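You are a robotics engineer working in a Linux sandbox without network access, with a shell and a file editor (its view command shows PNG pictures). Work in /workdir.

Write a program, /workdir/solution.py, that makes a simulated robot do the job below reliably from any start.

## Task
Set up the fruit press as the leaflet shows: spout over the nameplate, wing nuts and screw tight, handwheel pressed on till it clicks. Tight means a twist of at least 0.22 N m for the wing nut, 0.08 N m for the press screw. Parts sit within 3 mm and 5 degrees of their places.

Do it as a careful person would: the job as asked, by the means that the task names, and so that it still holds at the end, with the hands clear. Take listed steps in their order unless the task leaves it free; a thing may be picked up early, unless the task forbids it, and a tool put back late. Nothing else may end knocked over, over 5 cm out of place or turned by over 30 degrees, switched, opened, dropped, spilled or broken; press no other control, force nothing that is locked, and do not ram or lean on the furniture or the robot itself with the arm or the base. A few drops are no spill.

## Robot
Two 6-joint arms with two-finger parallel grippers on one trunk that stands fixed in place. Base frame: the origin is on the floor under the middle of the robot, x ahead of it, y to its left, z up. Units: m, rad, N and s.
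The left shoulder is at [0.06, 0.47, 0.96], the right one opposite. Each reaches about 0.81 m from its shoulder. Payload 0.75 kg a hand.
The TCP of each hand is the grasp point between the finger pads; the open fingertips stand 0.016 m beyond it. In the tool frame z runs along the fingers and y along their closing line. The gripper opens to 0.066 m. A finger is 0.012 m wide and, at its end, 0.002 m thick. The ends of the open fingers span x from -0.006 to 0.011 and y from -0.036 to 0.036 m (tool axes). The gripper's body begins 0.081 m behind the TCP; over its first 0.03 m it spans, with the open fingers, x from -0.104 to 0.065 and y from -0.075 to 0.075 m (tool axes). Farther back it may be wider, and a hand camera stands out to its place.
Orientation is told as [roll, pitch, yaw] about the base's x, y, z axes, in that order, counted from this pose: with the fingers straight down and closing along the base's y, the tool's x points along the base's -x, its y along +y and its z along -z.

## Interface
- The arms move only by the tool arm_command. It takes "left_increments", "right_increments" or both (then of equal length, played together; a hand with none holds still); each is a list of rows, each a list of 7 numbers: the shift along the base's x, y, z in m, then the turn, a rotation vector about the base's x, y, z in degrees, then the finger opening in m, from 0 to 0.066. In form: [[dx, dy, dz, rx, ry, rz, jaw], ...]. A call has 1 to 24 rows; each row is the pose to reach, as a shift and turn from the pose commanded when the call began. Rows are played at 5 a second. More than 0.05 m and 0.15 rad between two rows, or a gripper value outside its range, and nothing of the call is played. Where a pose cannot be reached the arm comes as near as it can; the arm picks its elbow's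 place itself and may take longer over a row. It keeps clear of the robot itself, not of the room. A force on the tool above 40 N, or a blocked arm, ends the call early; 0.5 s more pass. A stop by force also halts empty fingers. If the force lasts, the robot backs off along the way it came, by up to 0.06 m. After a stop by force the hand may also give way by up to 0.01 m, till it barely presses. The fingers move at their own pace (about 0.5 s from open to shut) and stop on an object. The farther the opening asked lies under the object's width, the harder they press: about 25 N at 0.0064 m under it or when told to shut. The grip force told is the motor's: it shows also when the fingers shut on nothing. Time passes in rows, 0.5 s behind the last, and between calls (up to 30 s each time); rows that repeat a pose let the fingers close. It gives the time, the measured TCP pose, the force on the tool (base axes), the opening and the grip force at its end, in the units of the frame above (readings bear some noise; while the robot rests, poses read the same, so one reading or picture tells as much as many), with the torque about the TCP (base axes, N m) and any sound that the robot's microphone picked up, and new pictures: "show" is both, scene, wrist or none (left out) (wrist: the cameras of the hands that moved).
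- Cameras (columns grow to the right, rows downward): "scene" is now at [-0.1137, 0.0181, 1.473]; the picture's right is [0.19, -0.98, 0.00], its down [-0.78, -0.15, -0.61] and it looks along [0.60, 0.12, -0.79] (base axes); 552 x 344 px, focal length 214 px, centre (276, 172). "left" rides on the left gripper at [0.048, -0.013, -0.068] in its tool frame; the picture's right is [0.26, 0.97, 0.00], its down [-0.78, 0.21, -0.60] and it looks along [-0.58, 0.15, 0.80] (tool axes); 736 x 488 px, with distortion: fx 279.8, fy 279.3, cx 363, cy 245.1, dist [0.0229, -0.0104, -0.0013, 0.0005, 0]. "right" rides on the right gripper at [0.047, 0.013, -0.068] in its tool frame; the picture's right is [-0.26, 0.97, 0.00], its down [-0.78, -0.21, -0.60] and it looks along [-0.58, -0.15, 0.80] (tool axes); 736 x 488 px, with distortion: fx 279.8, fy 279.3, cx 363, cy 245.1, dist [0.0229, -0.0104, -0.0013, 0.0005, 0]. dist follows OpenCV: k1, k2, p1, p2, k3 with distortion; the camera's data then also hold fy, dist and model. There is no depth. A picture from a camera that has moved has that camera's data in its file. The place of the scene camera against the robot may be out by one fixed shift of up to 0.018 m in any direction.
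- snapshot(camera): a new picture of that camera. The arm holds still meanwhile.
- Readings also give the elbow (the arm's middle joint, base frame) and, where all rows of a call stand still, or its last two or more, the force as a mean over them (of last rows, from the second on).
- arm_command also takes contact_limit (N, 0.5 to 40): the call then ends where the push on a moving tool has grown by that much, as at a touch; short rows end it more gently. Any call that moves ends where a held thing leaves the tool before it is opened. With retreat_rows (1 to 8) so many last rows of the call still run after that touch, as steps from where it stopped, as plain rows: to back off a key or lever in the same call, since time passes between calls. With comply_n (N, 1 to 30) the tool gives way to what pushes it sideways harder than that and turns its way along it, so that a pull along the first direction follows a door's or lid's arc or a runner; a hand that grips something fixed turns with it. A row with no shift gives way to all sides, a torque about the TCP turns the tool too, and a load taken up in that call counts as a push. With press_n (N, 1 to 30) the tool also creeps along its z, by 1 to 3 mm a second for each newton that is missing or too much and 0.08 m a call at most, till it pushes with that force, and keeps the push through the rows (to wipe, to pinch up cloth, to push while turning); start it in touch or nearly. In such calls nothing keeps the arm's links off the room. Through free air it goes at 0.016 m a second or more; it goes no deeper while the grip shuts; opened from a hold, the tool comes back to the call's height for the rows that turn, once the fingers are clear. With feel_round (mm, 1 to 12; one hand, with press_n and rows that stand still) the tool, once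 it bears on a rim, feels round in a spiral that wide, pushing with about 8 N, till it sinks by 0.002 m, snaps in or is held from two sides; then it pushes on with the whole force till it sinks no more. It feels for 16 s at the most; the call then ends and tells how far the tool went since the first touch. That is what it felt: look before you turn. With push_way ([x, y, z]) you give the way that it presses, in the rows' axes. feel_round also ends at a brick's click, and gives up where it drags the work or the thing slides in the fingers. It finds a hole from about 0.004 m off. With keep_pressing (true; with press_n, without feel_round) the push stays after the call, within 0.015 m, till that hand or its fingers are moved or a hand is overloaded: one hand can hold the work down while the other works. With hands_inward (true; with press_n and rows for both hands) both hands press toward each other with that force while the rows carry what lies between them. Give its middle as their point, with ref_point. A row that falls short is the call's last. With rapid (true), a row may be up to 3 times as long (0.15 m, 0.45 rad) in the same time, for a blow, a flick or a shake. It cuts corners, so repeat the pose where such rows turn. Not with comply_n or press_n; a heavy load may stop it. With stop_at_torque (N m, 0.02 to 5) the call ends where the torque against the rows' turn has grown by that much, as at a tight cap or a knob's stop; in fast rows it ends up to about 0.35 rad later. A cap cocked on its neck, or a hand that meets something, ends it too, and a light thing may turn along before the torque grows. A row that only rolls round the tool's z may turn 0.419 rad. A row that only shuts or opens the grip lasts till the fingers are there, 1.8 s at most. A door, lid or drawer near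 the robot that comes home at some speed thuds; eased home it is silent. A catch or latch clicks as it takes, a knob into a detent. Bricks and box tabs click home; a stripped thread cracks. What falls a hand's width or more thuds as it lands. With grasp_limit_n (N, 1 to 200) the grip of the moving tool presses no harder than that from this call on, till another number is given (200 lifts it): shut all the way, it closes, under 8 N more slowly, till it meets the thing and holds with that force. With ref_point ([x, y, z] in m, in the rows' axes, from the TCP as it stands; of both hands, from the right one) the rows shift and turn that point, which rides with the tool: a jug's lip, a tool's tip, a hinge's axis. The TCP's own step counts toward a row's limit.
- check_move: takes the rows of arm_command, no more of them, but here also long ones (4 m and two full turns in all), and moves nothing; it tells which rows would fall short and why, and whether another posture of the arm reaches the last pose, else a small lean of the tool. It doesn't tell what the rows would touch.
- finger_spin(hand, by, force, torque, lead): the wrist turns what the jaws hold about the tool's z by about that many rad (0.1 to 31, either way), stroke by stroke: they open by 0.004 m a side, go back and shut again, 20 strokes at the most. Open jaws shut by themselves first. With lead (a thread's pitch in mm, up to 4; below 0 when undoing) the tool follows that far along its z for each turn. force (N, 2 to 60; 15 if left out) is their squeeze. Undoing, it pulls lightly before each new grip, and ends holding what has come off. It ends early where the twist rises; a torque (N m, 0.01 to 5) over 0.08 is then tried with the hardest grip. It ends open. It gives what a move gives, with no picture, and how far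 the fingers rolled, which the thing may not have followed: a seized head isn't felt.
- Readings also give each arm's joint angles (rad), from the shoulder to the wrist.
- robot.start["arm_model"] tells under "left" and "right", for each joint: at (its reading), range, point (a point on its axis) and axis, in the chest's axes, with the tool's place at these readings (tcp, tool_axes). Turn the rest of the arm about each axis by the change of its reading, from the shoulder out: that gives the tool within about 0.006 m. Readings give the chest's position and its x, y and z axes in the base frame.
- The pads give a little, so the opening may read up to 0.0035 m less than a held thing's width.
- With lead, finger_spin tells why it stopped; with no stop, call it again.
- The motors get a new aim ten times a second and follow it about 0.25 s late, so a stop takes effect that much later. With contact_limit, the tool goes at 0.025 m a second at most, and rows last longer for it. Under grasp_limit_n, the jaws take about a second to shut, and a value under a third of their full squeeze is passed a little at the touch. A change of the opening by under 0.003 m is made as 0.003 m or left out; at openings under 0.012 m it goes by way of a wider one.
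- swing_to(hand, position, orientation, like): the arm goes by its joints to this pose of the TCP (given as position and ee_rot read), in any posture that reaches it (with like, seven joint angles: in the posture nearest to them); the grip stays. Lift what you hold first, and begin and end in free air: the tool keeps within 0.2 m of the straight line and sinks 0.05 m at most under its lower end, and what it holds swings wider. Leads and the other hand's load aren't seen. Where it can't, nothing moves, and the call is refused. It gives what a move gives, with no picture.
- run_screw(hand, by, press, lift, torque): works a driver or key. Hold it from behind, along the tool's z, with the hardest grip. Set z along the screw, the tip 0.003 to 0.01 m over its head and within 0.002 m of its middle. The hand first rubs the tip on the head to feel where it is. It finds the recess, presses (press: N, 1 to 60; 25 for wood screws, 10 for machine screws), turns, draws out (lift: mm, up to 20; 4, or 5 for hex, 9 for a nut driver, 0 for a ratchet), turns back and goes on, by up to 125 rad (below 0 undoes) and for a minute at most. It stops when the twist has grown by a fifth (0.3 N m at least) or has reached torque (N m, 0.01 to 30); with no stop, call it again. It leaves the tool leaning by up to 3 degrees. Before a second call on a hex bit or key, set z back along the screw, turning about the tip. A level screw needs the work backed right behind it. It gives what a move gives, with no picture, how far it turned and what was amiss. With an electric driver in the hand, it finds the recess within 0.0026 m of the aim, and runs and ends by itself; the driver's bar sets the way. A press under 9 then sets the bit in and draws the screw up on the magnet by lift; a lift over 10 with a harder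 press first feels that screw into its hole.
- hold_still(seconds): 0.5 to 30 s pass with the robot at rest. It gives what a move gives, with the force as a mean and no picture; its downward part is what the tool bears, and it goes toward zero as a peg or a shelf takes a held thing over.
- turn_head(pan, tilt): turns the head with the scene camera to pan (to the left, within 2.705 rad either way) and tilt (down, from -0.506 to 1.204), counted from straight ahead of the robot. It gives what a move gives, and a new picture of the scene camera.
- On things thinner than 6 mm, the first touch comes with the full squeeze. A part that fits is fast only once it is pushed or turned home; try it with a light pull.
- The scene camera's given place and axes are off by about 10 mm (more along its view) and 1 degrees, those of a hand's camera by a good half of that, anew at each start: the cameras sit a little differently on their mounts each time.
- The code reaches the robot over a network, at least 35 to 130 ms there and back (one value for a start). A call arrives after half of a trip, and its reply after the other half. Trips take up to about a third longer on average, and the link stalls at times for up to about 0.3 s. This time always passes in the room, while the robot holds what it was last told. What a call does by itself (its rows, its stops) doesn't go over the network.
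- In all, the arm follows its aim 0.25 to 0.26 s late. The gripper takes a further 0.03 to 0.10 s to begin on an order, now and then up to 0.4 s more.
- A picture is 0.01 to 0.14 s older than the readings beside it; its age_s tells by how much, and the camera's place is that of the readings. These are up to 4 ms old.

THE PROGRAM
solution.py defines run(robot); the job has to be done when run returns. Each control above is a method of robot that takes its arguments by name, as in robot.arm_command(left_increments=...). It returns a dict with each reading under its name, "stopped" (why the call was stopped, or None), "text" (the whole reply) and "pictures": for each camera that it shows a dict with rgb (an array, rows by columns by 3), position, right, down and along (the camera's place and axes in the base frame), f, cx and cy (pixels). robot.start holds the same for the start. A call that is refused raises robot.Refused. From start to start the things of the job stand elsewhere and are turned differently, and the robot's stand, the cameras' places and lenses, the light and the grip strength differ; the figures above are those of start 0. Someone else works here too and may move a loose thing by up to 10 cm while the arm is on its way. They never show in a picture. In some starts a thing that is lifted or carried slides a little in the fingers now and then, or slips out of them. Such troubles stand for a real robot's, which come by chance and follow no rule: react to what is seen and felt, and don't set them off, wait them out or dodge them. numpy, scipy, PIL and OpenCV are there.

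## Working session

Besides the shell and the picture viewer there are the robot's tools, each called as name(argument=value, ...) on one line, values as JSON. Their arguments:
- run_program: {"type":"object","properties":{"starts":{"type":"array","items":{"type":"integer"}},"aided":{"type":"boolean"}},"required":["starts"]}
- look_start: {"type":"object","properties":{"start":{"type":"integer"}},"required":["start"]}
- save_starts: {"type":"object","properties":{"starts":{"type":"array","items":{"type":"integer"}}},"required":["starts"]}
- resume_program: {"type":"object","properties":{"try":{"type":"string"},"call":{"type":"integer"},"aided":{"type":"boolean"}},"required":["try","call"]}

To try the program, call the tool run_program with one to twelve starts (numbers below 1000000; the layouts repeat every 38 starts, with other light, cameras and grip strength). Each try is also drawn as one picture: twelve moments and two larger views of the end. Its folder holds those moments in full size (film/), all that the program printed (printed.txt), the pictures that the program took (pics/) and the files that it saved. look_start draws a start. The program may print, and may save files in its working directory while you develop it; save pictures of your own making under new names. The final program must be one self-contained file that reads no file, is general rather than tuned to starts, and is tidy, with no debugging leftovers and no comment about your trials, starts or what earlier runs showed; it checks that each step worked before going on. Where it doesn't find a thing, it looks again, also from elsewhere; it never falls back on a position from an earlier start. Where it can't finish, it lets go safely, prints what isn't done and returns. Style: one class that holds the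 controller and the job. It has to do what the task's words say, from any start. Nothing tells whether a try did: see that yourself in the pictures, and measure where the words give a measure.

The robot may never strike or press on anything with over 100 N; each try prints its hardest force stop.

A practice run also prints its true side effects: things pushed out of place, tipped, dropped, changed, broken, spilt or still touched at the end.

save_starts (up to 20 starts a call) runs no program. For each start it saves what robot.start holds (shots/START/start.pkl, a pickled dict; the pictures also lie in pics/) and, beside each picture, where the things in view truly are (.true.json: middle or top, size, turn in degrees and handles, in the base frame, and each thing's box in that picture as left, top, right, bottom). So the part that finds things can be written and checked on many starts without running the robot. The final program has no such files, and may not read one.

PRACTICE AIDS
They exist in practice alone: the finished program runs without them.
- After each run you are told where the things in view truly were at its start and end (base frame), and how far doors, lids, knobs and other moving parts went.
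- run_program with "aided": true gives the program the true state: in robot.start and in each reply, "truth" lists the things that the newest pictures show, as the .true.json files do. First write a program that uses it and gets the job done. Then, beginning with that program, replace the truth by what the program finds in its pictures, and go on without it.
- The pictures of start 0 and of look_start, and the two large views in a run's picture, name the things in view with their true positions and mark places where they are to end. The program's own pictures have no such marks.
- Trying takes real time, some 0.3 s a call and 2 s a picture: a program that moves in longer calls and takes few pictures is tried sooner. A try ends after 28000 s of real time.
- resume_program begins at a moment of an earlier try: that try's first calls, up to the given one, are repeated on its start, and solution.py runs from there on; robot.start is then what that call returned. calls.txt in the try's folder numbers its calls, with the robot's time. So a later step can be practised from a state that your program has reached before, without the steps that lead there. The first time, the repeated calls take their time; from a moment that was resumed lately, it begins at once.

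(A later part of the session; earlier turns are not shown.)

run_program(starts=[1000,1001,1002,1003,1004,1005,1006,1007,1008,1009,1010,1011])

```text
start 1000: the program ran to its end; ended at 1492 s after 976 calls; force stops 0; side effects: none; picture: runs/044_start1000/film.png
truly, at the start (base frame, m): press base middle [0.522, 0.006, 0.833], turned -91.0 degrees; juice pan middle [0.568, 0.414, 0.752], turned 41.0 degrees; slatted basket middle [0.694, -0.235, 0.775], turned -50.0 degrees; apple pulp bag middle [0.565, -0.419, 0.77], turned -12.0 degrees; pressing plate middle [0.366, 0.413, 0.763], turned -95.0 degrees; thrust block middle [0.383, 0.214, 0.753], turned 167.0 degrees; press beam middle [0.337, -0.029, 0.752], turned -70.0 degrees; wing nut middle [0.656, 0.143, 0.75], turned -120.0 degrees; wing nut middle [0.487, -0.213, 0.75], turned 157.0 degrees; press screw middle [0.46, -0.346, 0.751], turned 45.0 degrees; handwheel middle [0.343, -0.408, 0.75], turned -37.0 degrees; screw holder middle [0.446, -0.275, 0.765], turned -90.0 degrees
truly, at the end (base frame, m): press base middle [0.388, -0.05, 0.833], turned -92.0 degrees; juice pan middle [0.373, -0.048, 0.782], turned -92.0 degrees; slatted basket middle [0.389, -0.049, 0.809], turned -66.0 degrees; apple pulp bag middle [0.389, -0.049, 0.804], turned 14.0 degrees; pressing plate middle [0.389, -0.047, 0.839], turned 61.0 degrees; thrust block middle [0.389, -0.048, 0.865], turned 105.0 degrees; press beam middle [0.388, -0.049, 0.902], turned -93.0 degrees; wing nut middle [0.392, 0.05, 0.916], turned 119.0 degrees; wing nut middle [0.383, -0.15, 0.916], turned -139.0 degrees; press screw middle [0.388, -0.049, 0.913], turned 106.0 degrees; handwheel middle [0.388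, -0.049, 0.944], turned 2.0 degrees; screw holder middle [0.446, -0.275, 0.765], turned -90.0 degrees
put on the basket: the basket does not sit in its place
The fruit press is set up.

start 1001: the program ran to its end; ended at 1502 s after 938 calls; force stops 0; side effects: none; picture: runs/044_start1001/film.png
truly, at the start (base frame, m): press base middle [0.499, -0.028, 0.833], turned -86.0 degrees; juice pan middle [0.528, 0.244, 0.752], turned -106.0 degrees; slatted basket middle [0.538, -0.287, 0.775], turned 83.0 degrees; apple pulp bag middle [0.459, -0.436, 0.77], turned 21.0 degrees; pressing plate middle [0.443, 0.45, 0.763], turned -86.0 degrees; thrust block middle [0.277, 0.163, 0.753], turned 86.0 degrees; press beam middle [0.258, -0.159, 0.752], turned -88.0 degrees; wing nut middle [0.37, 0.097, 0.75], turned 21.0 degrees; wing nut middle [0.268, -0.328, 0.75], turned -99.0 degrees; press screw middle [0.35, -0.149, 0.751], turned -14.0 degrees; handwheel middle [0.608, -0.429, 0.75], turned -166.0 degrees; screw holder middle [0.396, -0.325, 0.765], turned -90.0 degrees; fruit press leaflet middle [0.736, -0.107, 0.873], turned -91.0 degrees
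truly, at the end (base frame, m): press base middle [0.376, -0.072, 0.833], turned -89.0 degrees; juice pan middle [0.362, -0.072, 0.782], turned -89.0 degrees; slatted basket middle [0.375, -0.071, 0.809], turned 130.0 degrees; apple pulp bag middle [0.375, -0.072, 0.804], turned 50.0 degrees; pressing plate middle [0.375, -0.07, 0.839], turned 64.0 degrees; thrust block middle [0.375, -0.071, 0.865], turned 132.0 degrees; press beam middle [0.376, -0.071, 0.902], turned -89.0 degrees; wing nut middle [0.374, 0.028, 0.916], turned 154.0 degrees; wing nut middle [0.378, -0.172, 0.916], turned -146.0 degrees; press screw middle [0.376, -0.071, 0.913], turned 136.0 degrees; handwheel middle [0.376, -0.071, 0.944], turned -120.0 degrees; screw holder middle [0.396, -0.325, 0.765], turned -90.0 degrees
The fruit press is set up.

start 1002: the program ran to its end; ended at 1527 s after 965 calls; force stops 0; side effects: none; picture: runs/044_start1002/film.png
truly, at the start (base frame, m): press base middle [0.494, -0.041, 0.833], turned -83.0 degrees; juice pan middle [0.516, 0.209, 0.752], turned -97.0 degrees; slatted basket middle [0.659, -0.373, 0.775], turned -81.0 degrees; apple pulp bag middle [0.403, -0.501, 0.77], turned 79.0 degrees; pressing plate middle [0.534, 0.438, 0.763], turned 124.0 degrees; thrust block middle [0.345, 0.409, 0.753], turned -11.0 degrees; press beam middle [0.317, -0.012, 0.752], turned -69.0 degrees; wing nut middle [0.381, 0.236, 0.75], turned 73.0 degrees; wing nut middle [0.352, -0.188, 0.75], turned 99.0 degrees; press screw middle [0.621, -0.221, 0.751], turned -175.0 degrees; handwheel middle [0.51, -0.467, 0.75], turned -41.0 degrees; screw holder middle [0.446, -0.325, 0.765], turned -90.0 degrees
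truly, at the end (base frame, m): press base middle [0.407, -0.059, 0.833], turned -66.0 degrees; juice pan middle [0.393, -0.065, 0.782], turned -66.0 degrees; slatted basket middle [0.407, -0.059, 0.809], turned 52.0 degrees; apple pulp bag middle [0.407, -0.059, 0.804], turned 130.0 degrees; pressing plate middle [0.407, -0.06, 0.839], turned -106.0 degrees; thrust block middle [0.407, -0.06, 0.865], turned -140.0 degrees; press beam middle [0.407, -0.06, 0.902], turned -66.0 degrees; wing nut middle [0.365, 0.032, 0.916], turned 115.0 degrees; wing nut middle [0.448, -0.15, 0.916], turned -154.0 degrees; press screw middle [0.407, -0.06, 0.913], turned 175.0 degrees; handwheel middle [0.407, -0.06, 0.944], turned 8.0 degrees; screw holder middle [0.446, -0.325, 0.765], turned -90.0 degrees
The fruit press is set up.

start 1003: the program ran to its end; ended at 1359 s after 865 calls; force stops 0; side effects: press screw is still touched; picture: runs/044_start1003/film.png
truly, at the start (base frame, m): press base middle [0.58, -0.104, 0.833], turned -90.0 degrees; juice pan middle [0.633, 0.193, 0.752], turned -89.0 degrees; slatted basket middle [0.611, -0.341, 0.775], turned -142.0 degrees; apple pulp bag middle [0.608, -0.535, 0.77], turned 101.0 degrees; pressing plate middle [0.513, 0.378, 0.763], turned 8.0 degrees; thrust block middle [0.473, 0.091, 0.753], turned -21.0 degrees; press beam middle [0.407, -0.162, 0.752], turned -87.0 degrees; wing nut middle [0.439, -0.001, 0.75], turned 35.0 degrees; wing nut middle [0.45, -0.608, 0.75], turned -117.0 degrees; press screw middle [0.414, -0.367, 0.751], turned -74.0 degrees; handwheel middle [0.462, -0.484, 0.75], turned -50.0 degrees; screw holder middle [0.496, -0.375, 0.765], turned -90.0 degrees
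truly, at the end (base frame, m): press base middle [0.394, -0.058, 0.833], turned -91.0 degrees; juice pan middle [0.378, -0.057, 0.782], turned -91.0 degrees; slatted basket middle [0.394, -0.058, 0.809], turned -82.0 degrees; pressing plate middle [0.393, -0.058, 0.839], turned 168.0 degrees; thrust block middle [0.394, -0.058, 0.865], turned -38.0 degrees; press beam middle [0.394, -0.058, 0.902], turned -91.0 degrees; wing nut middle [0.392, -0.158, 0.916], turned -22.0 degrees; wing nut middle [0.395, 0.042, 0.916], turned -134.0 degrees; press screw middle [0.418, -0.372, 1.036], turned -76.0 degrees; handwheel middle [0.462, -0.484, 0.75], turned -50.0 degrees; screw holder middle [0.496, -0.375, 0.765], turned -90.0 degrees
put on the screw: no free way
put on the screw: no free way
put on the screw: no free way
put on the screw: no free way
put on the screw: no free way
put on the screw: no free way
withdraw: no free way
withdraw: no free way
withdraw: no free way
Not done: put on the screw; tighten the screw; put on the wheel; press the handwheel home

start 1004: the program ran to its end; ended at 1539 s after 923 calls; force stops 0; side effects: none; picture: runs/044_start1004/film.png
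truly, at the start (base frame, m): press base middle [0.466, 0.028, 0.833], turned -91.0 degrees; juice pan middle [0.574, 0.345, 0.752], turned 2.0 degrees; slatted basket middle [0.618, -0.191, 0.775], turned 106.0 degrees; apple pulp bag middle [0.646, -0.415, 0.77], turned 122.0 degrees; pressing plate middle [0.441, 0.507, 0.763], turned -134.0 degrees; thrust block middle [0.453, 0.241, 0.753], turned 67.0 degrees; press beam middle [0.333, 0.062, 0.752], turned 94.0 degrees; wing nut middle [0.399, -0.144, 0.75], turned -135.0 degrees; wing nut middle [0.606, 0.049, 0.75], turned -29.0 degrees; press screw middle [0.444, -0.398, 0.751], turned -164.0 degrees; handwheel middle [0.368, -0.231, 0.75], turned 56.0 degrees; screw holder middle [0.446, -0.275, 0.765], turned -90.0 degrees
truly, at the end (base frame, m): press base middle [0.33, 0.037, 0.833], turned -89.0 degrees; juice pan middle [0.314, 0.037, 0.782], turned -88.0 degrees; slatted basket middle [0.33, 0.037, 0.809], turned 92.0 degrees; pressing plate middle [0.33, 0.036, 0.839], turned 161.0 degrees; thrust block middle [0.33, 0.036, 0.865], turned 11.0 degrees; press beam middle [0.33, 0.036, 0.902], turned 91.0 degrees; wing nut middle [0.332, -0.063, 0.916], turned -157.0 degrees; wing nut middle [0.328, 0.137, 0.916], turned 63.0 degrees; press screw middle [0.33, 0.036, 0.913], turned -104.0 degrees; handwheel middle [0.33, 0.036, 0.944], turned 115.0 degrees; screw holder middle [0.446, -0.275, 0.765], turned -90.0 degrees
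put on the plate: the arm was stopped on its way
put on the plate: the arm was stopped on its way
The fruit press is set up.

start 1005: the program ran to its end; ended at 1541 s after 1000 calls; force stops 0; side effects: none; picture: runs/044_start1005/film.png
truly, at the start (base frame, m): press base middle [0.445, 0.145, 0.833], turned -78.0 degrees; juice pan middle [0.489, 0.413, 0.752], turned -107.0 degrees; slatted basket middle [0.485, -0.072, 0.775], turned -83.0 degrees; apple pulp bag middle [0.447, -0.361, 0.77], turned -2.0 degrees; pressing plate middle [0.506, 0.576, 0.763], turned 15.0 degrees; thrust block middle [0.333, 0.392, 0.753], turned 38.0 degrees; press beam middle [0.294, 0.085, 0.752], turned 86.0 degrees; wing nut middle [0.255, 0.252, 0.75], turned 110.0 degrees; wing nut middle [0.583, -0.179, 0.75], turned -48.0 degrees; press screw middle [0.599, 0.041, 0.751], turned -153.0 degrees; handwheel middle [0.356, -0.276, 0.75], turned 5.0 degrees; screw holder middle [0.396, -0.175, 0.765], turned -90.0 degrees; fruit press leaflet middle [0.76, 0.112, 0.873], turned -93.0 degrees
truly, at the end (base frame, m): press base middle [0.327, 0.041, 0.833], turned -92.0 degrees; juice pan middle [0.313, 0.04, 0.782], turned -91.0 degrees; slatted basket middle [0.327, 0.041, 0.809], turned -7.0 degrees; pressing plate middle [0.327, 0.041, 0.839], turned -59.0 degrees; thrust block middle [0.328, 0.041, 0.865], turned -10.0 degrees; press beam middle [0.327, 0.04, 0.902], turned 88.0 degrees; wing nut middle [0.33, 0.14, 0.916], turned 121.0 degrees; wing nut middle [0.324, -0.059, 0.916], turned 16.0 degrees; press screw middle [0.327, 0.04, 0.913], turned -110.0 degrees; handwheel middle [0.327, 0.04, 0.944], turned -30.0 degrees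; screw holder middle [0.396, -0.175, 0.765], turned -90.0 degrees
The fruit press is set up.

start 1006: the program ran to its end; ended at 1422 s after 889 calls; force stops 0; side effects: none; picture: runs/044_start1006/film.png
truly, at the start (base frame, m): press base middle [0.426, -0.032, 0.833], turned -95.0 degrees; juice pan middle [0.551, 0.318, 0.752], turned 83.0 degrees; slatted basket middle [0.321, -0.402, 0.775], turned 116.0 degrees; apple pulp bag middle [0.491, -0.27, 0.77], turned -98.0 degrees; pressing plate middle [0.364, 0.401, 0.763], turned -83.0 degrees; thrust block middle [0.279, 0.267, 0.753], turned 10.0 degrees; press beam middle [0.28, -0.022, 0.752], turned -94.0 degrees; wing nut middle [0.431, 0.173, 0.75], turned -161.0 degrees; wing nut middle [0.335, 0.144, 0.75], turned -70.0 degrees; press screw middle [0.549, -0.436, 0.751], turned 102.0 degrees; handwheel middle [0.313, -0.225, 0.75], turned -46.0 degrees; screw holder middle [0.396, -0.275, 0.765], turned -90.0 degrees; fruit press leaflet middle [0.707, -0.029, 0.873], turned -91.0 degrees
truly, at the end (base frame, m): press base middle [0.401, -0.052, 0.833], turned -97.0 degrees; juice pan middle [0.386, -0.051, 0.782], turned -98.0 degrees; slatted basket middle [0.401, -0.051, 0.809], turned 164.0 degrees; apple pulp bag middle [0.401, -0.053, 0.804], turned -106.0 degrees; pressing plate middle [0.401, -0.051, 0.839], turned 87.0 degrees; thrust block middle [0.401, -0.052, 0.865], turned 65.0 degrees; press beam middle [0.401, -0.051, 0.902], turned 83.0 degrees; wing nut middle [0.389, -0.151, 0.916], turned 25.0 degrees; wing nut middle [0.413, 0.048, 0.916], turned -79.0 degrees; handwheel middle [0.401, -0.051, 0.944], turned -128.0 degrees; screw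 holder middle [0.396, -0.275, 0.765], turned -90.0 degrees
The fruit press is set up.

start 1007: the program ran to its end; ended at 1702 s after 1155 calls; force stops 0; side effects: none; picture: runs/044_start1007/film.png
truly, at the start (base frame, m): press base middle [0.517, 0.009, 0.833], turned -96.0 degrees; juice pan middle [0.54, 0.262, 0.752], turned -167.0 degrees; slatted basket middle [0.32, -0.436, 0.775], turned 76.0 degrees; apple pulp bag middle [0.629, -0.44, 0.77], turned 105.0 degrees; pressing plate middle [0.515, 0.446, 0.763], turned 83.0 degrees; thrust block middle [0.362, 0.278, 0.753], turned 60.0 degrees; press beam middle [0.272, 0.129, 0.752], turned -84.0 degrees; wing nut middle [0.363, 0.171, 0.75], turned 66.0 degrees; wing nut middle [0.355, -0.05, 0.75], turned 71.0 degrees; press screw middle [0.269, -0.242, 0.751], turned -116.0 degrees; handwheel middle [0.532, -0.542, 0.75], turned -107.0 degrees; screw holder middle [0.296, -0.274, 0.765], turned -129.0 degrees
truly, at the end (base frame, m): press base middle [0.409, -0.057, 0.833], turned -86.0 degrees; juice pan middle [0.394, -0.059, 0.782], turned -86.0 degrees; slatted basket middle [0.408, -0.059, 0.809], turned 146.0 degrees; apple pulp bag middle [0.409, -0.058, 0.804], turned -174.0 degrees; pressing plate middle [0.409, -0.058, 0.839], turned -124.0 degrees; thrust block middle [0.409, -0.058, 0.865], turned 96.0 degrees; press beam middle [0.41, -0.058, 0.902], turned 94.0 degrees; wing nut middle [0.402, 0.042, 0.916], turned -69.0 degrees; wing nut middle [0.417, -0.157, 0.916], turned 21.0 degrees; press screw middle [0.41, -0.058, 0.913], turned -170.0 degrees; handwheel middle [0.41, -0.058, 0.944], turned -43.0 degrees; screw holder middle [0.294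, -0.275, 0.765], turned -126.0 degrees
put on the bag: the bag does not sit in its place
put on the bag: the bag does not sit in its place
put on the bag: the bag does not sit in its place
put on the bag: the bag does not sit in its place
The fruit press is set up.

start 1008: the program ran to its end; ended at 1636 s after 1021 calls; force stops 0; side effects: none; picture: runs/044_start1008/film.png
truly, at the start (base frame, m): press base middle [0.55, 0.028, 0.833], turned -116.0 degrees; juice pan middle [0.542, 0.321, 0.752], turned -95.0 degrees; slatted basket middle [0.612, -0.301, 0.775], turned 164.0 degrees; apple pulp bag middle [0.675, -0.441, 0.77], turned 145.0 degrees; pressing plate middle [0.391, 0.425, 0.763], turned 91.0 degrees; thrust block middle [0.363, 0.319, 0.753], turned -109.0 degrees; press beam middle [0.337, 0.07, 0.752], turned -94.0 degrees; wing nut middle [0.321, 0.236, 0.75], turned -89.0 degrees; wing nut middle [0.368, -0.121, 0.75], turned -138.0 degrees; press screw middle [0.37, -0.189, 0.751], turned -178.0 degrees; handwheel middle [0.432, -0.389, 0.75], turned -15.0 degrees; screw holder middle [0.446, -0.275, 0.765], turned -90.0 degrees
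truly, at the end (base frame, m): press base middle [0.335, 0.049, 0.833], turned -100.0 degrees; juice pan middle [0.32, 0.051, 0.782], turned -100.0 degrees; slatted basket middle [0.334, 0.049, 0.809], turned -122.0 degrees; pressing plate middle [0.335, 0.047, 0.839], turned 26.0 degrees; thrust block middle [0.335, 0.048, 0.865], turned -165.0 degrees; press beam middle [0.335, 0.05, 0.902], turned -100.0 degrees; wing nut middle [0.352, 0.147, 0.916], turned 126.0 degrees; wing nut middle [0.317, -0.05, 0.916], turned 37.0 degrees; press screw middle [0.335, 0.05, 0.913], turned 170.0 degrees; handwheel middle [0.335, 0.05, 0.944], turned -24.0 degrees; screw holder middle [0.446, -0.275, 0.765], turned -90.0 degrees
put on the plate: the hand was stopped
put on the block: the hand was stopped
put on the beam: the hand was stopped
The fruit press is set up.

start 1009: the program ran to its end; ended at 1519 s after 956 calls; force stops 0; side effects: none; picture: runs/044_start1009/film.png
truly, at the start (base frame, m): press base middle [0.496, 0.07, 0.833], turned -90.0 degrees; juice pan middle [0.52, 0.394, 0.752], turned 46.0 degrees; slatted basket middle [0.524, -0.188, 0.775], turned -123.0 degrees; apple pulp bag middle [0.549, -0.342, 0.77], turned -161.0 degrees; pressing plate middle [0.32, 0.398, 0.763], turned 70.0 degrees; thrust block middle [0.279, 0.255, 0.753], turned 59.0 degrees; press beam middle [0.309, 0.071, 0.752], turned 96.0 degrees; wing nut middle [0.398, 0.249, 0.75], turned 36.0 degrees; wing nut middle [0.261, -0.217, 0.75], turned -2.0 degrees; press screw middle [0.433, -0.474, 0.751], turned -56.0 degrees; handwheel middle [0.43, -0.38, 0.75], turned -136.0 degrees; screw holder middle [0.396, -0.225, 0.765], turned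 -90.0 degrees
truly, at the end (base frame, m): press base middle [0.35, 0.029, 0.833], turned -89.0 degrees; juice pan middle [0.335, 0.028, 0.782], turned -90.0 degrees; slatted basket middle [0.349, 0.029, 0.809], turned -48.0 degrees; pressing plate middle [0.35, 0.029, 0.839], turned 28.0 degrees; thrust block middle [0.35, 0.029, 0.865], turned 47.0 degrees; press beam middle [0.35, 0.028, 0.902], turned 91.0 degrees; wing nut middle [0.348, 0.129, 0.916], turned -60.0 degrees; wing nut middle [0.351, -0.071, 0.916], turned -5.0 degrees; press screw middle [0.35, 0.028, 0.913], turned -120.0 degrees; handwheel middle [0.35, 0.028, 0.944], turned -120.0 degrees; screw holder middle [0.396, -0.225, 0.765], turned -90.0 degrees
The fruit press is set up.

start 1010: the program ran to its end; ended at 1414 s after 910 calls; force stops 0; side effects: none; picture: runs/044_start1010/film.png
truly, at the start (base frame, m): press base middle [0.453, 0.082, 0.833], turned -91.0 degrees; juice pan middle [0.517, 0.391, 0.752], turned 110.0 degrees; slatted basket middle [0.29, -0.152, 0.775], turned -172.0 degrees; apple pulp bag middle [0.566, -0.16, 0.77], turned 98.0 degrees; pressing plate middle [0.318, 0.357, 0.763], turned -128.0 degrees; thrust block middle [0.597, 0.251, 0.753], turned -106.0 degrees; press beam middle [0.58, 0.055, 0.752], turned 92.0 degrees; wing nut middle [0.402, 0.255, 0.75], turned 171.0 degrees; wing nut middle [0.303, 0.039, 0.75], turned -100.0 degrees; press screw middle [0.353, -0.371, 0.751], turned 83.0 degrees; handwheel middle [0.456, -0.398, 0.75], turned -167.0 degrees; screw holder middle [0.396, -0.225, 0.765], turned -90.0 degrees; fruit press leaflet middle [0.74, 0.056, 0.873], turned -90.0 degrees
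truly, at the end (base frame, m): press base middle [0.354, 0.03, 0.833], turned -115.0 degrees; juice pan middle [0.341, 0.037, 0.782], turned -115.0 degrees; slatted basket middle [0.355, 0.029, 0.809], turned 177.0 degrees; pressing plate middle [0.355, 0.029, 0.839], turned -152.0 degrees; thrust block middle [0.355, 0.029, 0.865], turned -132.0 degrees; press beam middle [0.354, 0.031, 0.902], turned 65.0 degrees; wing nut middle [0.312, -0.061, 0.916], turned 81.0 degrees; wing nut middle [0.397, 0.121, 0.916], turned -54.0 degrees; press screw middle [0.354, 0.031, 0.913], turned -116.0 degrees; handwheel middle [0.354, 0.031, 0.944], turned -73.0 degrees; screw holder middle [0.396, -0.225, 0.765], turned -90.0 degrees
The fruit press is set up.

start 1011: the program ran to its end; ended at 1615 s after 1041 calls; force stops 0; side effects: none; picture: runs/044_start1011/film.png
truly, at the start (base frame, m): press base middle [0.621, -0.06, 0.833], turned -88.0 degrees; juice pan middle [0.663, 0.231, 0.752], turned -18.0 degrees; slatted basket middle [0.694, -0.288, 0.775], turned -14.0 degrees; apple pulp bag middle [0.691, -0.479, 0.77], turned 38.0 degrees; pressing plate middle [0.457, 0.338, 0.763], turned -63.0 degrees; thrust block middle [0.523, 0.167, 0.753], turned 85.0 degrees; press beam middle [0.49, -0.07, 0.752], turned -96.0 degrees; wing nut middle [0.408, -0.137, 0.75], turned 32.0 degrees; wing nut middle [0.413, -0.189, 0.75], turned 165.0 degrees; press screw middle [0.444, -0.405, 0.751], turned 105.0 degrees; handwheel middle [0.475, -0.267, 0.75], turned -131.0 degrees; screw holder middle [0.546, -0.375, 0.765], turned -90.0 degrees
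truly, at the end (base frame, m): press base middle [0.417, -0.047, 0.833], turned -89.0 degrees; juice pan middle [0.403, -0.048, 0.782], turned -89.0 degrees; slatted basket middle [0.417, -0.047, 0.809], turned -2.0 degrees; apple pulp bag middle [0.418, -0.047, 0.804], turned 69.0 degrees; pressing plate middle [0.416, -0.046, 0.839], turned 103.0 degrees; thrust block middle [0.417, -0.047, 0.865], turned 85.0 degrees; press beam middle [0.418, -0.048, 0.902], turned -89.0 degrees; wing nut middle [0.419, -0.147, 0.916], turned 19.0 degrees; wing nut middle [0.415, 0.053, 0.916], turned 19.0 degrees; handwheel middle [0.418, -0.048, 0.944], turned -112.0 degrees; screw holder middle [0.546, -0.375, 0.765], turned -90.0 degrees
The fruit press is set up.
```

```bash
cd /workdir/runs/044_start1003; ls | head; ls pics | tail -8; tail -42 calls.txt | cut -c1-200
```

```text
calls.txt
film
film.png
pics
printed.txt
solution.py
914_right.json
914_right.png
916_right.json
916_right.png
918_right.json
918_right.png
920_right.json
920_right.png
824 1292.5 s arm_command
825 1292.5 s snapshot
826 1299.6 s arm_command
827 1300.8 s arm_command
828 1305.2 s arm_command
829 1305.3 s snapshot
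830 1306.8 s arm_command
831 1306.8 s snapshot
832 1308.0 s arm_command
833 1309.0 s arm_command
834 1310.0 s arm_command
835 1311.0 s arm_command
836 1311.9 s arm_command
837 1313.1 s arm_command
838 1314.5 s arm_command
839 1314.6 s snapshot
840 1315.9 s arm_command
841 1317.0 s arm_command
842 1318.2 s arm_command
843 1318.3 s snapshot
844 1321.9 s arm_command
845 1323.3 s arm_command
846 1324.5 s arm_command
847 1324.5 s snapshot
848 1328.5 s arm_command
849 1329.9 s arm_command
850 1331.1 s arm_command
851 1331.2 s snapshot
852 1334.6 s arm_command
853 1336.0 s arm_command
854 1337.1 s arm_command
855 1337.2 s snapshot
856 1341.9 s arm_command
857 1343.3 s arm_command
858 1344.5 s arm_command
859 1344.5 s snapshot
860 1348.8 s arm_command
861 1348.8 s snapshot
862 1353.8 s arm_command
863 1353.8 s snapshot
864 1358.8 s arm_command
865 1358.8 s snapshot
```

View /workdir/runs/044_start1003/film.png

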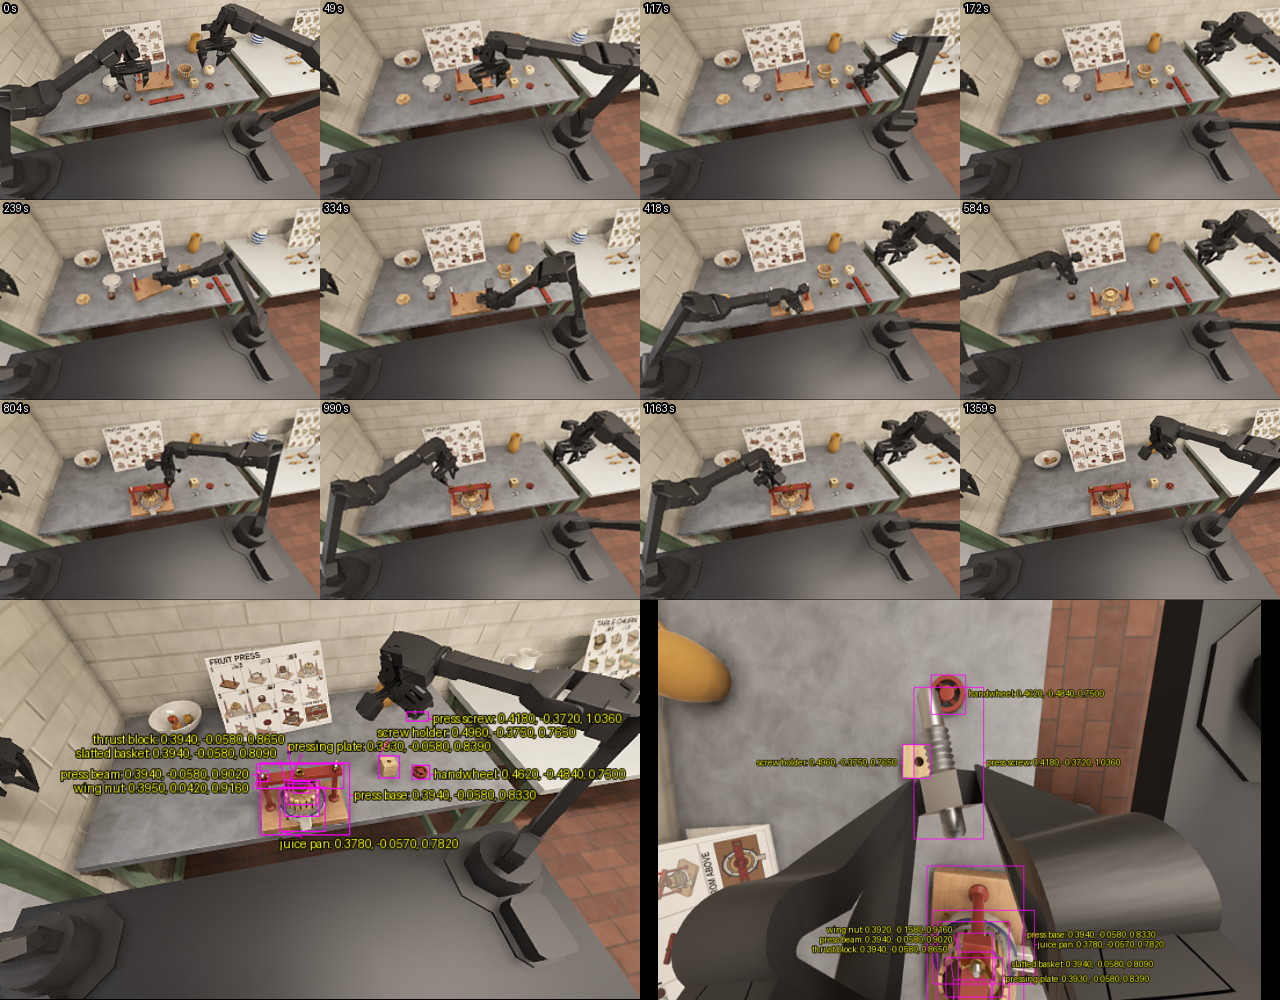

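```bash
cd /workdir; ls; ls src dev; wc -l src/* solution.py; ls runs | tail -30
```

```text
data
dev
pics
runs
shots
solution.py
src
start0
dev:
C0.pkl
__pycache__
acc.py
all.py
both.sh
build.py
core.py
core0.py
cover.py
crop.py
data.py
dims.pkl
drops.py
drops_exp.py
ed.py
exp.py
exp_put.py
fing.pkl
fitdims.py
harness.py
lag.py
lay.png
lays.py
lib.py
mos.py
ov.pkl
ovs.py
parts0.py
plans.py
plot.py
plotlay.py
settle_test.py
shapes0.py
slips.py
smoke.py
stub.py
sum.py
sv.py
t1.pkl
t1.py
t10.py
t11.py
t12.py
t13.py
t14.py
t15.py
t16.py
t17.py
t18.py
t19.py
t2.pkl
t2.py
t20.py
t21.py
t21s.py
t22.py
t23.py
t24.py
t24s.py
t24v.py
t25.py
t26.py
t2b.pkl
t3.py
t30.py
t31.py
t32.py
t33.py
t34.py
t35.py
t36.py
t37.py
t38.py
t39.py
t4.py
t40.py
t41.py
t5.py
t6.py
t7.py
t8.py
t9.py
tab.py
trace.py
two.sh
v.png
v0.png
v1.png
v2.png
v3.png
vis.py

src:
a_geom.py
b_grip.py
b_parts.py
c_cam.py
d_const.py
e_ctl.py
e_find.py
f_skill.py
f_tow.py
g_job.py
   283 src/a_geom.py
    26 src/b_grip.py
   178 src/b_parts.py
   180 src/c_cam.py
    35 src/d_const.py
   396 src/e_ctl.py
   269 src/e_find.py
   255 src/f_skill.py
   205 src/f_tow.py
   311 src/g_job.py
  2129 solution.py
  4267 total
042_start263
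042_start264
042_start265
042_start283
042_start286
042_start289
043_start304
043_start305
043_start307
043_start310
043_start312
043_start314
043_start317
043_start320
043_start323
043_start326
043_start329
043_start336
044_start1000
044_start1001
044_start1002
044_start1003
044_start1004
044_start1005
044_start1006
044_start1007
044_start1008
044_start1009
044_start1010
044_start1011
```

```bash
cd /workdir; cat src/e_ctl.py
```

```text
class FruitPress:
    """The controller of both arms, and the job."""

    def __init__(self, robot):
        self.robot = robot
        self.reading = robot.start
        self.aim = {hand: self.measured(hand) for hand in HANDS}
        self.jaw = dict.fromkeys(HANDS, OPEN)
        self.lens = {hand: inverse(self.measured(hand)) @ camera_pose(robot.start["pictures"][hand]) for hand in HANDS}
        self.held = dict.fromkeys(HANDS)
        self.seat_known = dict.fromkeys(HANDS, False)
        self.mishaps = {hand: [] for hand in HANDS}
        self.where, self.lost, self.hints, self.followed, self.studs = {}, {}, [], [], {}
        self.chance = np.random.default_rng(0)
        self.fitted, self.table, self.votes, self.clicked = [], None, 0.0, False
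        self.slots = {name: slice(36 + 6 * i, 42 + 6 * i) for i, name in enumerate(PARTS)}
        self.slots.update(left=slice(0, 18), right=slice(18, 36))
        self.error = {hand: np.zeros(18) for hand in HANDS}
        self.spread = np.diag(np.r_[ARM_DOUBT, ARM_DOUBT, np.ones(6 * len(PARTS))] ** 2)
        self.last_seen_from = {hand: self.measured(hand) for hand in HANDS}

    # ------------------------------------------------------------ readings and calibration

    def call(self, name, **arguments):
        reply = getattr(self.robot, name)(**arguments)
        if "left_position" in reply:
            self.reading = reply
        self.clicked |= any(sound in str(reply.get("heard")) for sound in ("snap", "click"))
        return reply

    def measured(self, hand):
        axes = Rotation.from_euler("xyz", self.reading[hand + "_ee_rot"]).as_matrix()
        return frame(axes, self.reading[hand + "_position"]) @ rot_y(PI)

    def joints(self, hand):
        return np.delete(self.reading[hand + "_joint angles"], 2) * MIRROR[hand]

    def width(self, hand):
        return self.reading[hand + "_gripper_width"]

    def force(self, hand):
        return np.array(self.reading[hand + "_force"])

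    def tool(self, hand, error=None):
        """Where the tool truly is."""
        error = self.error[hand] if error is None else error
        q = self.joints(hand)
        read = self.measured(hand) @ inverse(forward(hand, q))
        return read @ forward(hand, q + error[JOINTS]) @ step(error[REMAINDER])

    def seat(self, hand, error=None):
        """The camera in the tool's frame."""
        return self.lens[hand] @ step((self.error[hand] if error is None else error)[SEAT])

    def angles_for(self, hand, pose):
        """The joint readings at which the tool truly has this pose."""
        error = self.error[hand]
        return backward(hand, pose @ step(-error[REMAINDER])) - error[JOINTS]

    def note(self, name, pose, doubt, within=EYE):
        """Takes a part to be at this pose, with a doubt along and about the axes within which it has that pose."""
        slot, axes = self.slots[name], np.kron(np.eye(2), within[:3, :3])
        self.where[name] = pose
        self.spread[slot, :] = self.spread[:, slot] = 0
        self.spread[slot, slot] = axes.T @ np.diag(np.square(doubt)) @ axes

    def drift(self, hand):
        """Lets the remainder of the arm's error fade with the way gone since the last picture."""
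        way = between(self.last_seen_from[hand], self.measured(hand))
        keep = 0.97 * np.exp(-np.linalg.norm(way[:3]) / 0.15 - np.linalg.norm(way[3:]) / 0.6)
        fade = np.r_[np.ones(12), np.full(6, keep)]
        slot = self.slots[hand]
        self.error[hand] = self.error[hand] * fade
        self.spread[slot, :] *= fade[:, None]
        self.spread[:, slot] *= fade
        self.spread[slot, slot] += np.diag(np.r_[np.full(6, 4e-4), np.zeros(6), ARM_DOUBT[REMAINDER]] ** 2 * (1 - keep**2))
        self.last_seen_from[hand] = self.measured(hand)

    def on_press(self, name):
        return name in self.where and aloft(name, self.where[name])

    def loosen(self, shift, name="base"):
        """Allows for a part having slid so far; the press slides as a whole."""
        whole = name in ["base"] + self.fitted
        centre, rates = at(*self.where["base" if whole else name][:3, 3]), np.zeros((len(self.spread), 3))
        slides = [centre @ slide @ inverse(centre) for slide in (at(1e-5), at(y=1e-5), at(yaw=(7e-5 if whole else 2e-4)))]
        for other in ["base"] + list(filter(self.on_press, PARTS)) if whole else [name]:
            rates[self.slots[other]] = np.transpose([between(self.where[other], slide @ self.where[other]) for slide in slides])
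        self.spread += rates @ rates.T * (shift / 1e-5) ** 2

    def expect(self, hand, name):
        """A part's pose in the camera (the fingers' for None), and how that depends on the unknowns."""
        def pose_for(error):
            back = inverse(self.seat(hand, error))
            return back if name is None else back @ inverse(self.tool(hand, error)) @ self.where[name]

        pose = pose_for(self.error[hand])
        rates = np.zeros((6, len(self.spread)))
        rates[:, self.slots[hand]] = np.array([between(pose, pose_for(self.error[hand] + 1e-5 * e))
                                               for e in np.eye(18)]).T / 1e-5
        if name is not None:
            rates[:, self.slots[name]] = np.eye(6)
        return Record(pose=pose, rates=rates, spread=rates @ self.spread @ rates.T)

    def learn(self, expected, fit):
        """Shares out among the unknowns what a fit has shown."""
        gain = self.spread @ expected.rates.T @ np.linalg.inv(expected.spread)
        change = gain @ between(expected.pose, fit.pose)
        self.spread -= gain @ (expected.spread - np.linalg.inv(fit.information)) @ gain.T
        self.spread = (self.spread + self.spread.T) / 2
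        for hand in HANDS:
            self.error[hand] = self.error[hand] + change[self.slots[hand]]
        for name in self.where:
            self.restate(name, step(change[self.slots[name]]))

    def restate(self, name, change):
        """Moves a part's frame, and its doubt with it."""
        slot, rates = self.slots[name], carried(change)
        self.where[name] = self.where[name] @ change
        self.spread[slot, :] = rates @ self.spread[slot, :]
        self.spread[:, slot] = self.spread[:, slot] @ rates.T

    def find_fingers(self, hand, view):
        """Calibrates the camera's seat on the outline of the open fingers."""
        shape, expected = finger_edges(self.width(hand) / MM), self.expect(hand, None)
        _, points, _, normals = visible_edges(view, shape, expected.pose)
        shifts = np.mgrid[-12:13, -12:13, -12:13].reshape(3, -1).T * 1.3 * MM
        match = agreement(view, project(view, apply(expected.pose, points[::3] + shifts[:, None])), normals[::3])
        start = expected.pose @ at(*shifts[match.argmax()])
        fit = fit_edges(view, shape, start, expected.pose, np.linalg.inv(expected.spread))
        if fit.score > 0.85:
            self.learn(expected, fit)
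        return fit.score > 0.85

    # ------------------------------------------------------------ looking

    def picture(self, hand):
        """A picture from the hand's camera; where it is dark, the sum of several."""
        total = 0.0
        for _ in range(16):
            picture = self.call("snapshot", camera=hand)["pictures"][hand]
            total = total + np.asarray(picture["rgb"], np.float32)
            if total.mean() > 40 * (1 + (np.mean(picture["rgb"]) < 20)):
                break
        self.drift(hand)
        view = prepare({**picture, "rgb": total})
        view.keen = prepare({**picture, "rgb": total}, 2.0)
        if not self.seat_known[hand] and self.width(hand) > OPEN - 0.003:
            self.seat_known[hand] = self.find_fingers(hand, view)
        return view

    def screens(self, hand, but):
        """All that may hide a part from this hand's camera, in the camera's frame."""
        back = inverse(self.seat(hand))
        world = back @ inverse(self.tool(hand))
        things = [(PARTS[name].shape, world @ pose) for name, pose in self.where.items() if name != but]
        if self.held[hand] and self.held[hand].name != but:
            things.append((PARTS[self.held[hand].name].shape, back @ self.held[hand].pose))
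        return [(gripper(round(self.width(hand) / MM), False), back)] + things

    def unhidden(self, hand, view, but, points, margin):
        """Which points, given in the camera's frame, show in its picture."""
        shown = in_sight(view, points)
        for shape, pose in self.screens(hand, but):
            shown[shown] = ~hidden(shape, apply(inverse(pose), points[shown]), inverse(pose)[:3, 3], margin)
        return shown

    def match(self, hand, view, name, thorough=True):
        """Fits a part near where it is thought to be."""
        expected = self.expect(hand, name)
        fit = fit_part(view, name, expected.pose, expected.spread, self.screens(hand, name), thorough)
        fit.expected = expected
        return fit

    def sight(self, hand, view, name, least=0.55):
        """Takes over what a fit of the part shows, if it is good; the less of it shows, the better it has to be.
        Where the part does not show as expected, tries whether it has slid or the arm is farther off."""
        fit, before = self.match(hand, view, name), self.spread.copy()
        if fit.count > 50 and (fit.score < 0.72 or fit.surprise > 4.5):
            self.loosen(0.004, name)
            if not view.anchored:
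                self.spread[self.slots[hand], self.slots[hand]][REMAINDER, REMAINDER] += np.diag(2 * ARM_DOUBT[REMAINDER]) ** 2
            wider = self.match(hand, view, name)
            if wider.score > max(0.65, fit.score + (0.1 if fit.surprise < 4.5 else -0.03)):
                fit = wider
            else:
                self.spread = before
        fit.good = fit.score >= (least if fit.count >= 25 else 0.8) and fit.surprise < 6
        if fit.good:
            self.learn(fit.expected, fit)
            view.anchored |= fit.count > 100
        return fit

    def sight_among(self, hand, view, name, poses, doubt):
        """Takes a part to be near the one of these poses that fits best, the likeliest being the first."""
        scores = []
        for pose in poses:
            self.note(name, pose, doubt)
            fit = self.match(hand, view, name, len(poses) < 8)
            scores.append(fit.score * (fit.count >= 25 and fit.surprise < 4))
            if scores[-1] > 0.85:
                break
        self.note(name, poses[int(np.argmax(scores))], doubt)
        return self.sight(hand, view, name).good

    # ------------------------------------------------------------ moving

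    def play(self, hand, poses, **options):
        """Plays tool poses, given as readings; tells whether all of them were played."""
        for first in range(0, len(poses), 24):
            steps = [offset(self.aim[hand], pose) for pose in poses[first:first + 24]]
            rows = [[*map(float, s[:3]), *map(float, np.degrees(s[3:])), float(self.jaw[hand])] for s in steps]
            reply = self.call("arm_command", **{hand + "_increments": rows}, **options)
            if reply["stopped"] or "out of reach" in reply["text"]:
                self.lose_aim(hand)
                return False
            self.aim[hand] = moved(self.aim[hand], steps[-1])
        return True

    def lose_aim(self, hand):
        """After the robot has changed the command by itself, takes the one that holds the arm where it is."""
        self.aim[hand] = self.resting(hand)

    def resting(self, hand):
        """The command under which the joints rest where they are, urged neither way."""
        q = backward(hand, self.measured(hand))
        return forward(hand, q + (self.lag(hand, q, 1) + self.lag(hand, q, -1)) / 2)

    def relax(self, hand):
        self.push(hand, offset(self.aim[hand], self.resting(hand)))

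    def lag(self, hand, q, change):
        """How far the command has to lead joints that stick and sag, as they move this way."""
        span = np.hypot(*(forward(hand, q)[:3, 3] - SHOULDER[hand])[:2])
        return np.radians(np.where(change > 0, [0.1, -0.8 * span, -0.1, 0.1, 0.15, 0.1],
                                   [-0.1, -3.6 * span, -0.75, -0.1, -0.2, -0.1]))

    def correct(self, hand, goal, share):
        """Books a share of what the joints fell short by to the command, so that the next move makes up for it."""
        short = goal - backward(hand, self.measured(hand))
        self.aim[hand] = forward(hand, backward(hand, self.aim[hand]) - share * np.clip(short, -0.04, 0.04))

    def sweep(self, hand, postures):
        """Moves joint by joint through these postures; the shoulder lifts a stretched arm only slowly."""
        postures = [backward(hand, self.aim[hand])] + postures
        goal, change = postures[-1], postures[-1] - postures[-2]
        postures[-1] = goal + self.lag(hand, goal, change)
        poses, shoulder = [self.aim[hand]], postures[0][1]
        for a, b in zip(postures, postures[1:]):
            for share in np.linspace(0, 1, int(np.abs(b - a).max() / 0.01) + 2):
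                q = a + (b - a) * share
                pose = forward(hand, q)
                way = offset(poses[-1], pose)
                heavy = self.span(pose[:3, 3], [hand]) > 0.52 and shoulder - q[1] > (0.02 if self.held[hand] else 0.045)
                if np.linalg.norm(way[:3]) > 0.03 or np.linalg.norm(way[3:]) > 0.11 or share == 1 or heavy:
                    poses.append(pose)
                    shoulder = q[1]
        need(self.play(hand, poses[1:] + poses[-1:] * 2), "the arm was stopped on its way")
        self.correct(hand, goal, 0.5 * (np.abs(change) > 0.05))

    def push(self, hand, way, pace=0.015, **options):
        """Shifts and turns the command along a straight line."""
        count = int(max(np.linalg.norm(way[:3]) / pace, np.linalg.norm(way[3:]) / 0.1)) + 1
        poses = [moved(self.aim[hand], way * min(k / count, 1)) for k in range(1, count + 2)]
        return self.play(hand, poses, **options)

    def nudge(self, hand, way, care=FINE, learn=0.4, pace=0.015):
        """Shifts and turns the tool itself.  A way that is short beside the care spares the stickiest joints."""
        now = self.measured(hand)
        q = backward(hand, now)
        rates = np.array([offset(now, forward(hand, q + 1e-5 * e)) for e in np.eye(6)]).T / 1e-5 / care[:, None]
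        ease = np.radians([1, 0.25, 0.7, 1, 1, 1]) * max(1, np.abs(way / care).max() / 2, abs(way[2] / care[2]) * 2) ** 2
        weight = rates.T @ rates
        change = np.linalg.solve(weight + np.diag(ease**-2), weight @ (backward(hand, moved(now, way)) - q))
        moving = np.abs(change) > np.radians([0.03, 0.15, 0.08, 0.08, 0.06, 0.1])
        command = np.where(moving, q + change + self.lag(hand, q + change, change), backward(hand, self.aim[hand]))
        need(self.push(hand, offset(self.aim[hand], forward(hand, command)), pace), "the hand was stopped")
        self.correct(hand, q + change, learn * moving)

    def settle(self, hand, goal, care=FINE, tries=6):
        """Corrects the command till the tool rests at the goal, within the care."""
        for left in range(tries, -1, -1):
            miss = offset(self.tool(hand), goal)
            there = np.hypot(*miss[:2]) < care[0] and (np.abs(miss) < care).all()
            if there or not left:
                return there
            need(np.linalg.norm(miss[:3]) < 0.12, "the hand is far from its place")
            self.nudge(hand, miss, care)

    def roll(self, hand, start, angle, pace, **options):
        """Rolls the wrist alone by this angle, from a command."""
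        count = int(abs(angle) / pace) + 1
        return self.play(hand, [start @ rot_z(angle * min(k / count, 1)) for k in range(count + 2)], **options)

    def swing(self, hand, pose):
        """A move by the robot's own planner, after which the command is known exactly."""
        angles = Rotation.from_matrix((pose @ rot_y(PI))[:3, :3]).as_euler("xyz")
        self.call("swing_to", hand=hand, position=list(map(float, pose[:3, 3])), orientation=list(map(float, angles)))
        self.aim[hand] = pose

    def set_jaw(self, hand, opening, **options):
        self.jaw[hand] = opening
        return self.play(hand, [self.aim[hand]] * 2, **options)

    # ------------------------------------------------------------ keeping clear

    def obstacles(self, *but):
        clouds = [apply(pose, PARTS[name].shape.cloud) for name, pose in self.where.items() if name not in but]
        return np.vstack(clouds + [np.full((1, 3), 9.0)])

    def clearance(self, pose, jaw, points, load=None):
        """How far the gripper at this pose, with a load, keeps from these points and from the table."""
        bodies = [(gripper(round(jaw / MM)), pose)] + ([(PARTS[load.name].shape, pose @ load.pose)] if load else [])
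        least = 0.05
        for shape, place in bodies:
            local = apply(inverse(place), points)
            local = local[((local > shape.corners.min(0) - least) & (local < shape.corners.max(0) + least)).all(1)]
            least = min(least, distance(shape, local).min()) if len(local) else least
        return least

    def headroom(self, pose, jaw, platform=True, load=None):
        """How far the gripper and its load are above the table, and clear of the robot's own platform."""
        corners = apply(pose, gripper(round(jaw / MM)).corners)
        if load:
            corners = np.vstack([corners, apply(pose @ load.pose, PARTS[load.name].shape.corners)])
        beside = np.maximum(corners[:, 0] - PLATFORM[0], corners[:, 2] - PLATFORM[1]).min() if platform else np.inf
        return min(corners[:, 2].min() - TABLE, beside)

    def route(self, hand, start, end, margin):
        """Postures that lead from start to end past all known things, the shortest such way first."""
        points, load, jaw = self.obstacles(), self.held[hand], self.jaw[hand]

        def room(q):
            true = q + self.error[hand][JOINTS]
            pose = forward(hand, true)
            return min(self.clearance(pose, jaw, points, load), self.headroom(pose, jaw, load=load),
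                       forearm_clearance(hand, true, points))

        ends = [(forward(hand, q)[:3, 3], min(room(q), margin) - 0.003) for q in (start, end)]

        @functools.lru_cache(None)
        def clear(i, j):
            a, b = stops[i], stops[j]
            for share in np.linspace(0, 1, int(np.abs(b - a).max() / 0.03) + 2)[1:]:
                q = a + (b - a) * share
                spot = forward(hand, q)[:3, 3]
                if room(q) < min([margin] + [least + 0.15 * np.linalg.norm(spot - place) for place, least in ends]):
                    return False
            return True

        stops = [start, end]
        for q in (start, end):
            stops += [backward(hand, raised(forward(hand, q), height)) for height in (0.04, 0.09, 0.15)]
            stops += [q + np.array([0, -lift, 0, 0, 0.3 * lift, 0]) for lift in (0.1, 0.2, 0.35)]
            stops += [q + np.array([0, -1.4 * fold, fold, 0, 0.4 * fold, 0]) for fold in (0.3, 0.6, 0.9)]
        stops = stops[:2] + [q for q in stops[2:] if leeway(q) > -0.05]
        poses = [forward(hand, q) for q in stops]
        queue, done = [(0.0, [0])], set()
        while queue:
            length, path = heapq.heappop(queue)
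            if path[-1] in done or (len(path) > 1 and not clear(*path[-2:])):
                continue
            if path[-1] == 1:
                return [stops[i] for i in path[1:]]
            done.add(path[-1])
            for j in set(range(len(stops))) - done:
                way = offset(poses[path[-1]], poses[j])
                heapq.heappush(queue, (length + np.linalg.norm(way * [1, 1, 1, 0.1, 0.1, 0.1]) + 0.01, path + [j]))
        return None

    def travel(self, hand, goal):
        """Goes to a true pose on a way that keeps clear of all known things."""
        start, end = backward(hand, self.aim[hand]), self.angles_for(hand, goal)
        need(leeway(end) > -0.15, "a pose is out of reach")
        route = next(filter(None, (self.route(hand, start, end, margin) for margin in (0.03, 0.012, 0.005))), None)
        need(route, "no free way")
        self.sweep(hand, route)

    def viewpoint(self, hand, target, reach, azimuth, lean, spin=0.0):
        """The tool pose that shows the target from this far, just beyond the fingertips."""
        pose = pointing((0, 0, 0), azimuth, lean, spin)
        lens = self.lens[hand][:3, 3]
        return at(*(target - apply(pose, lens + reach * unit([-0.2, -8 * lens[1], 1])))) @ pose

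    def bearing(self, hand, point):
        return np.arctan2(*(point - SHOULDER[hand])[1::-1])

    def park(self, hand):
        if np.linalg.norm(offset(self.measured(hand), PARKED[hand])[:3]) > 0.08:
            self.travel(hand, PARKED[hand])

    def stand_by(self, working):
        """Gets the other hand out of the way."""
        self.park(HANDS[working == HANDS[0]])
```

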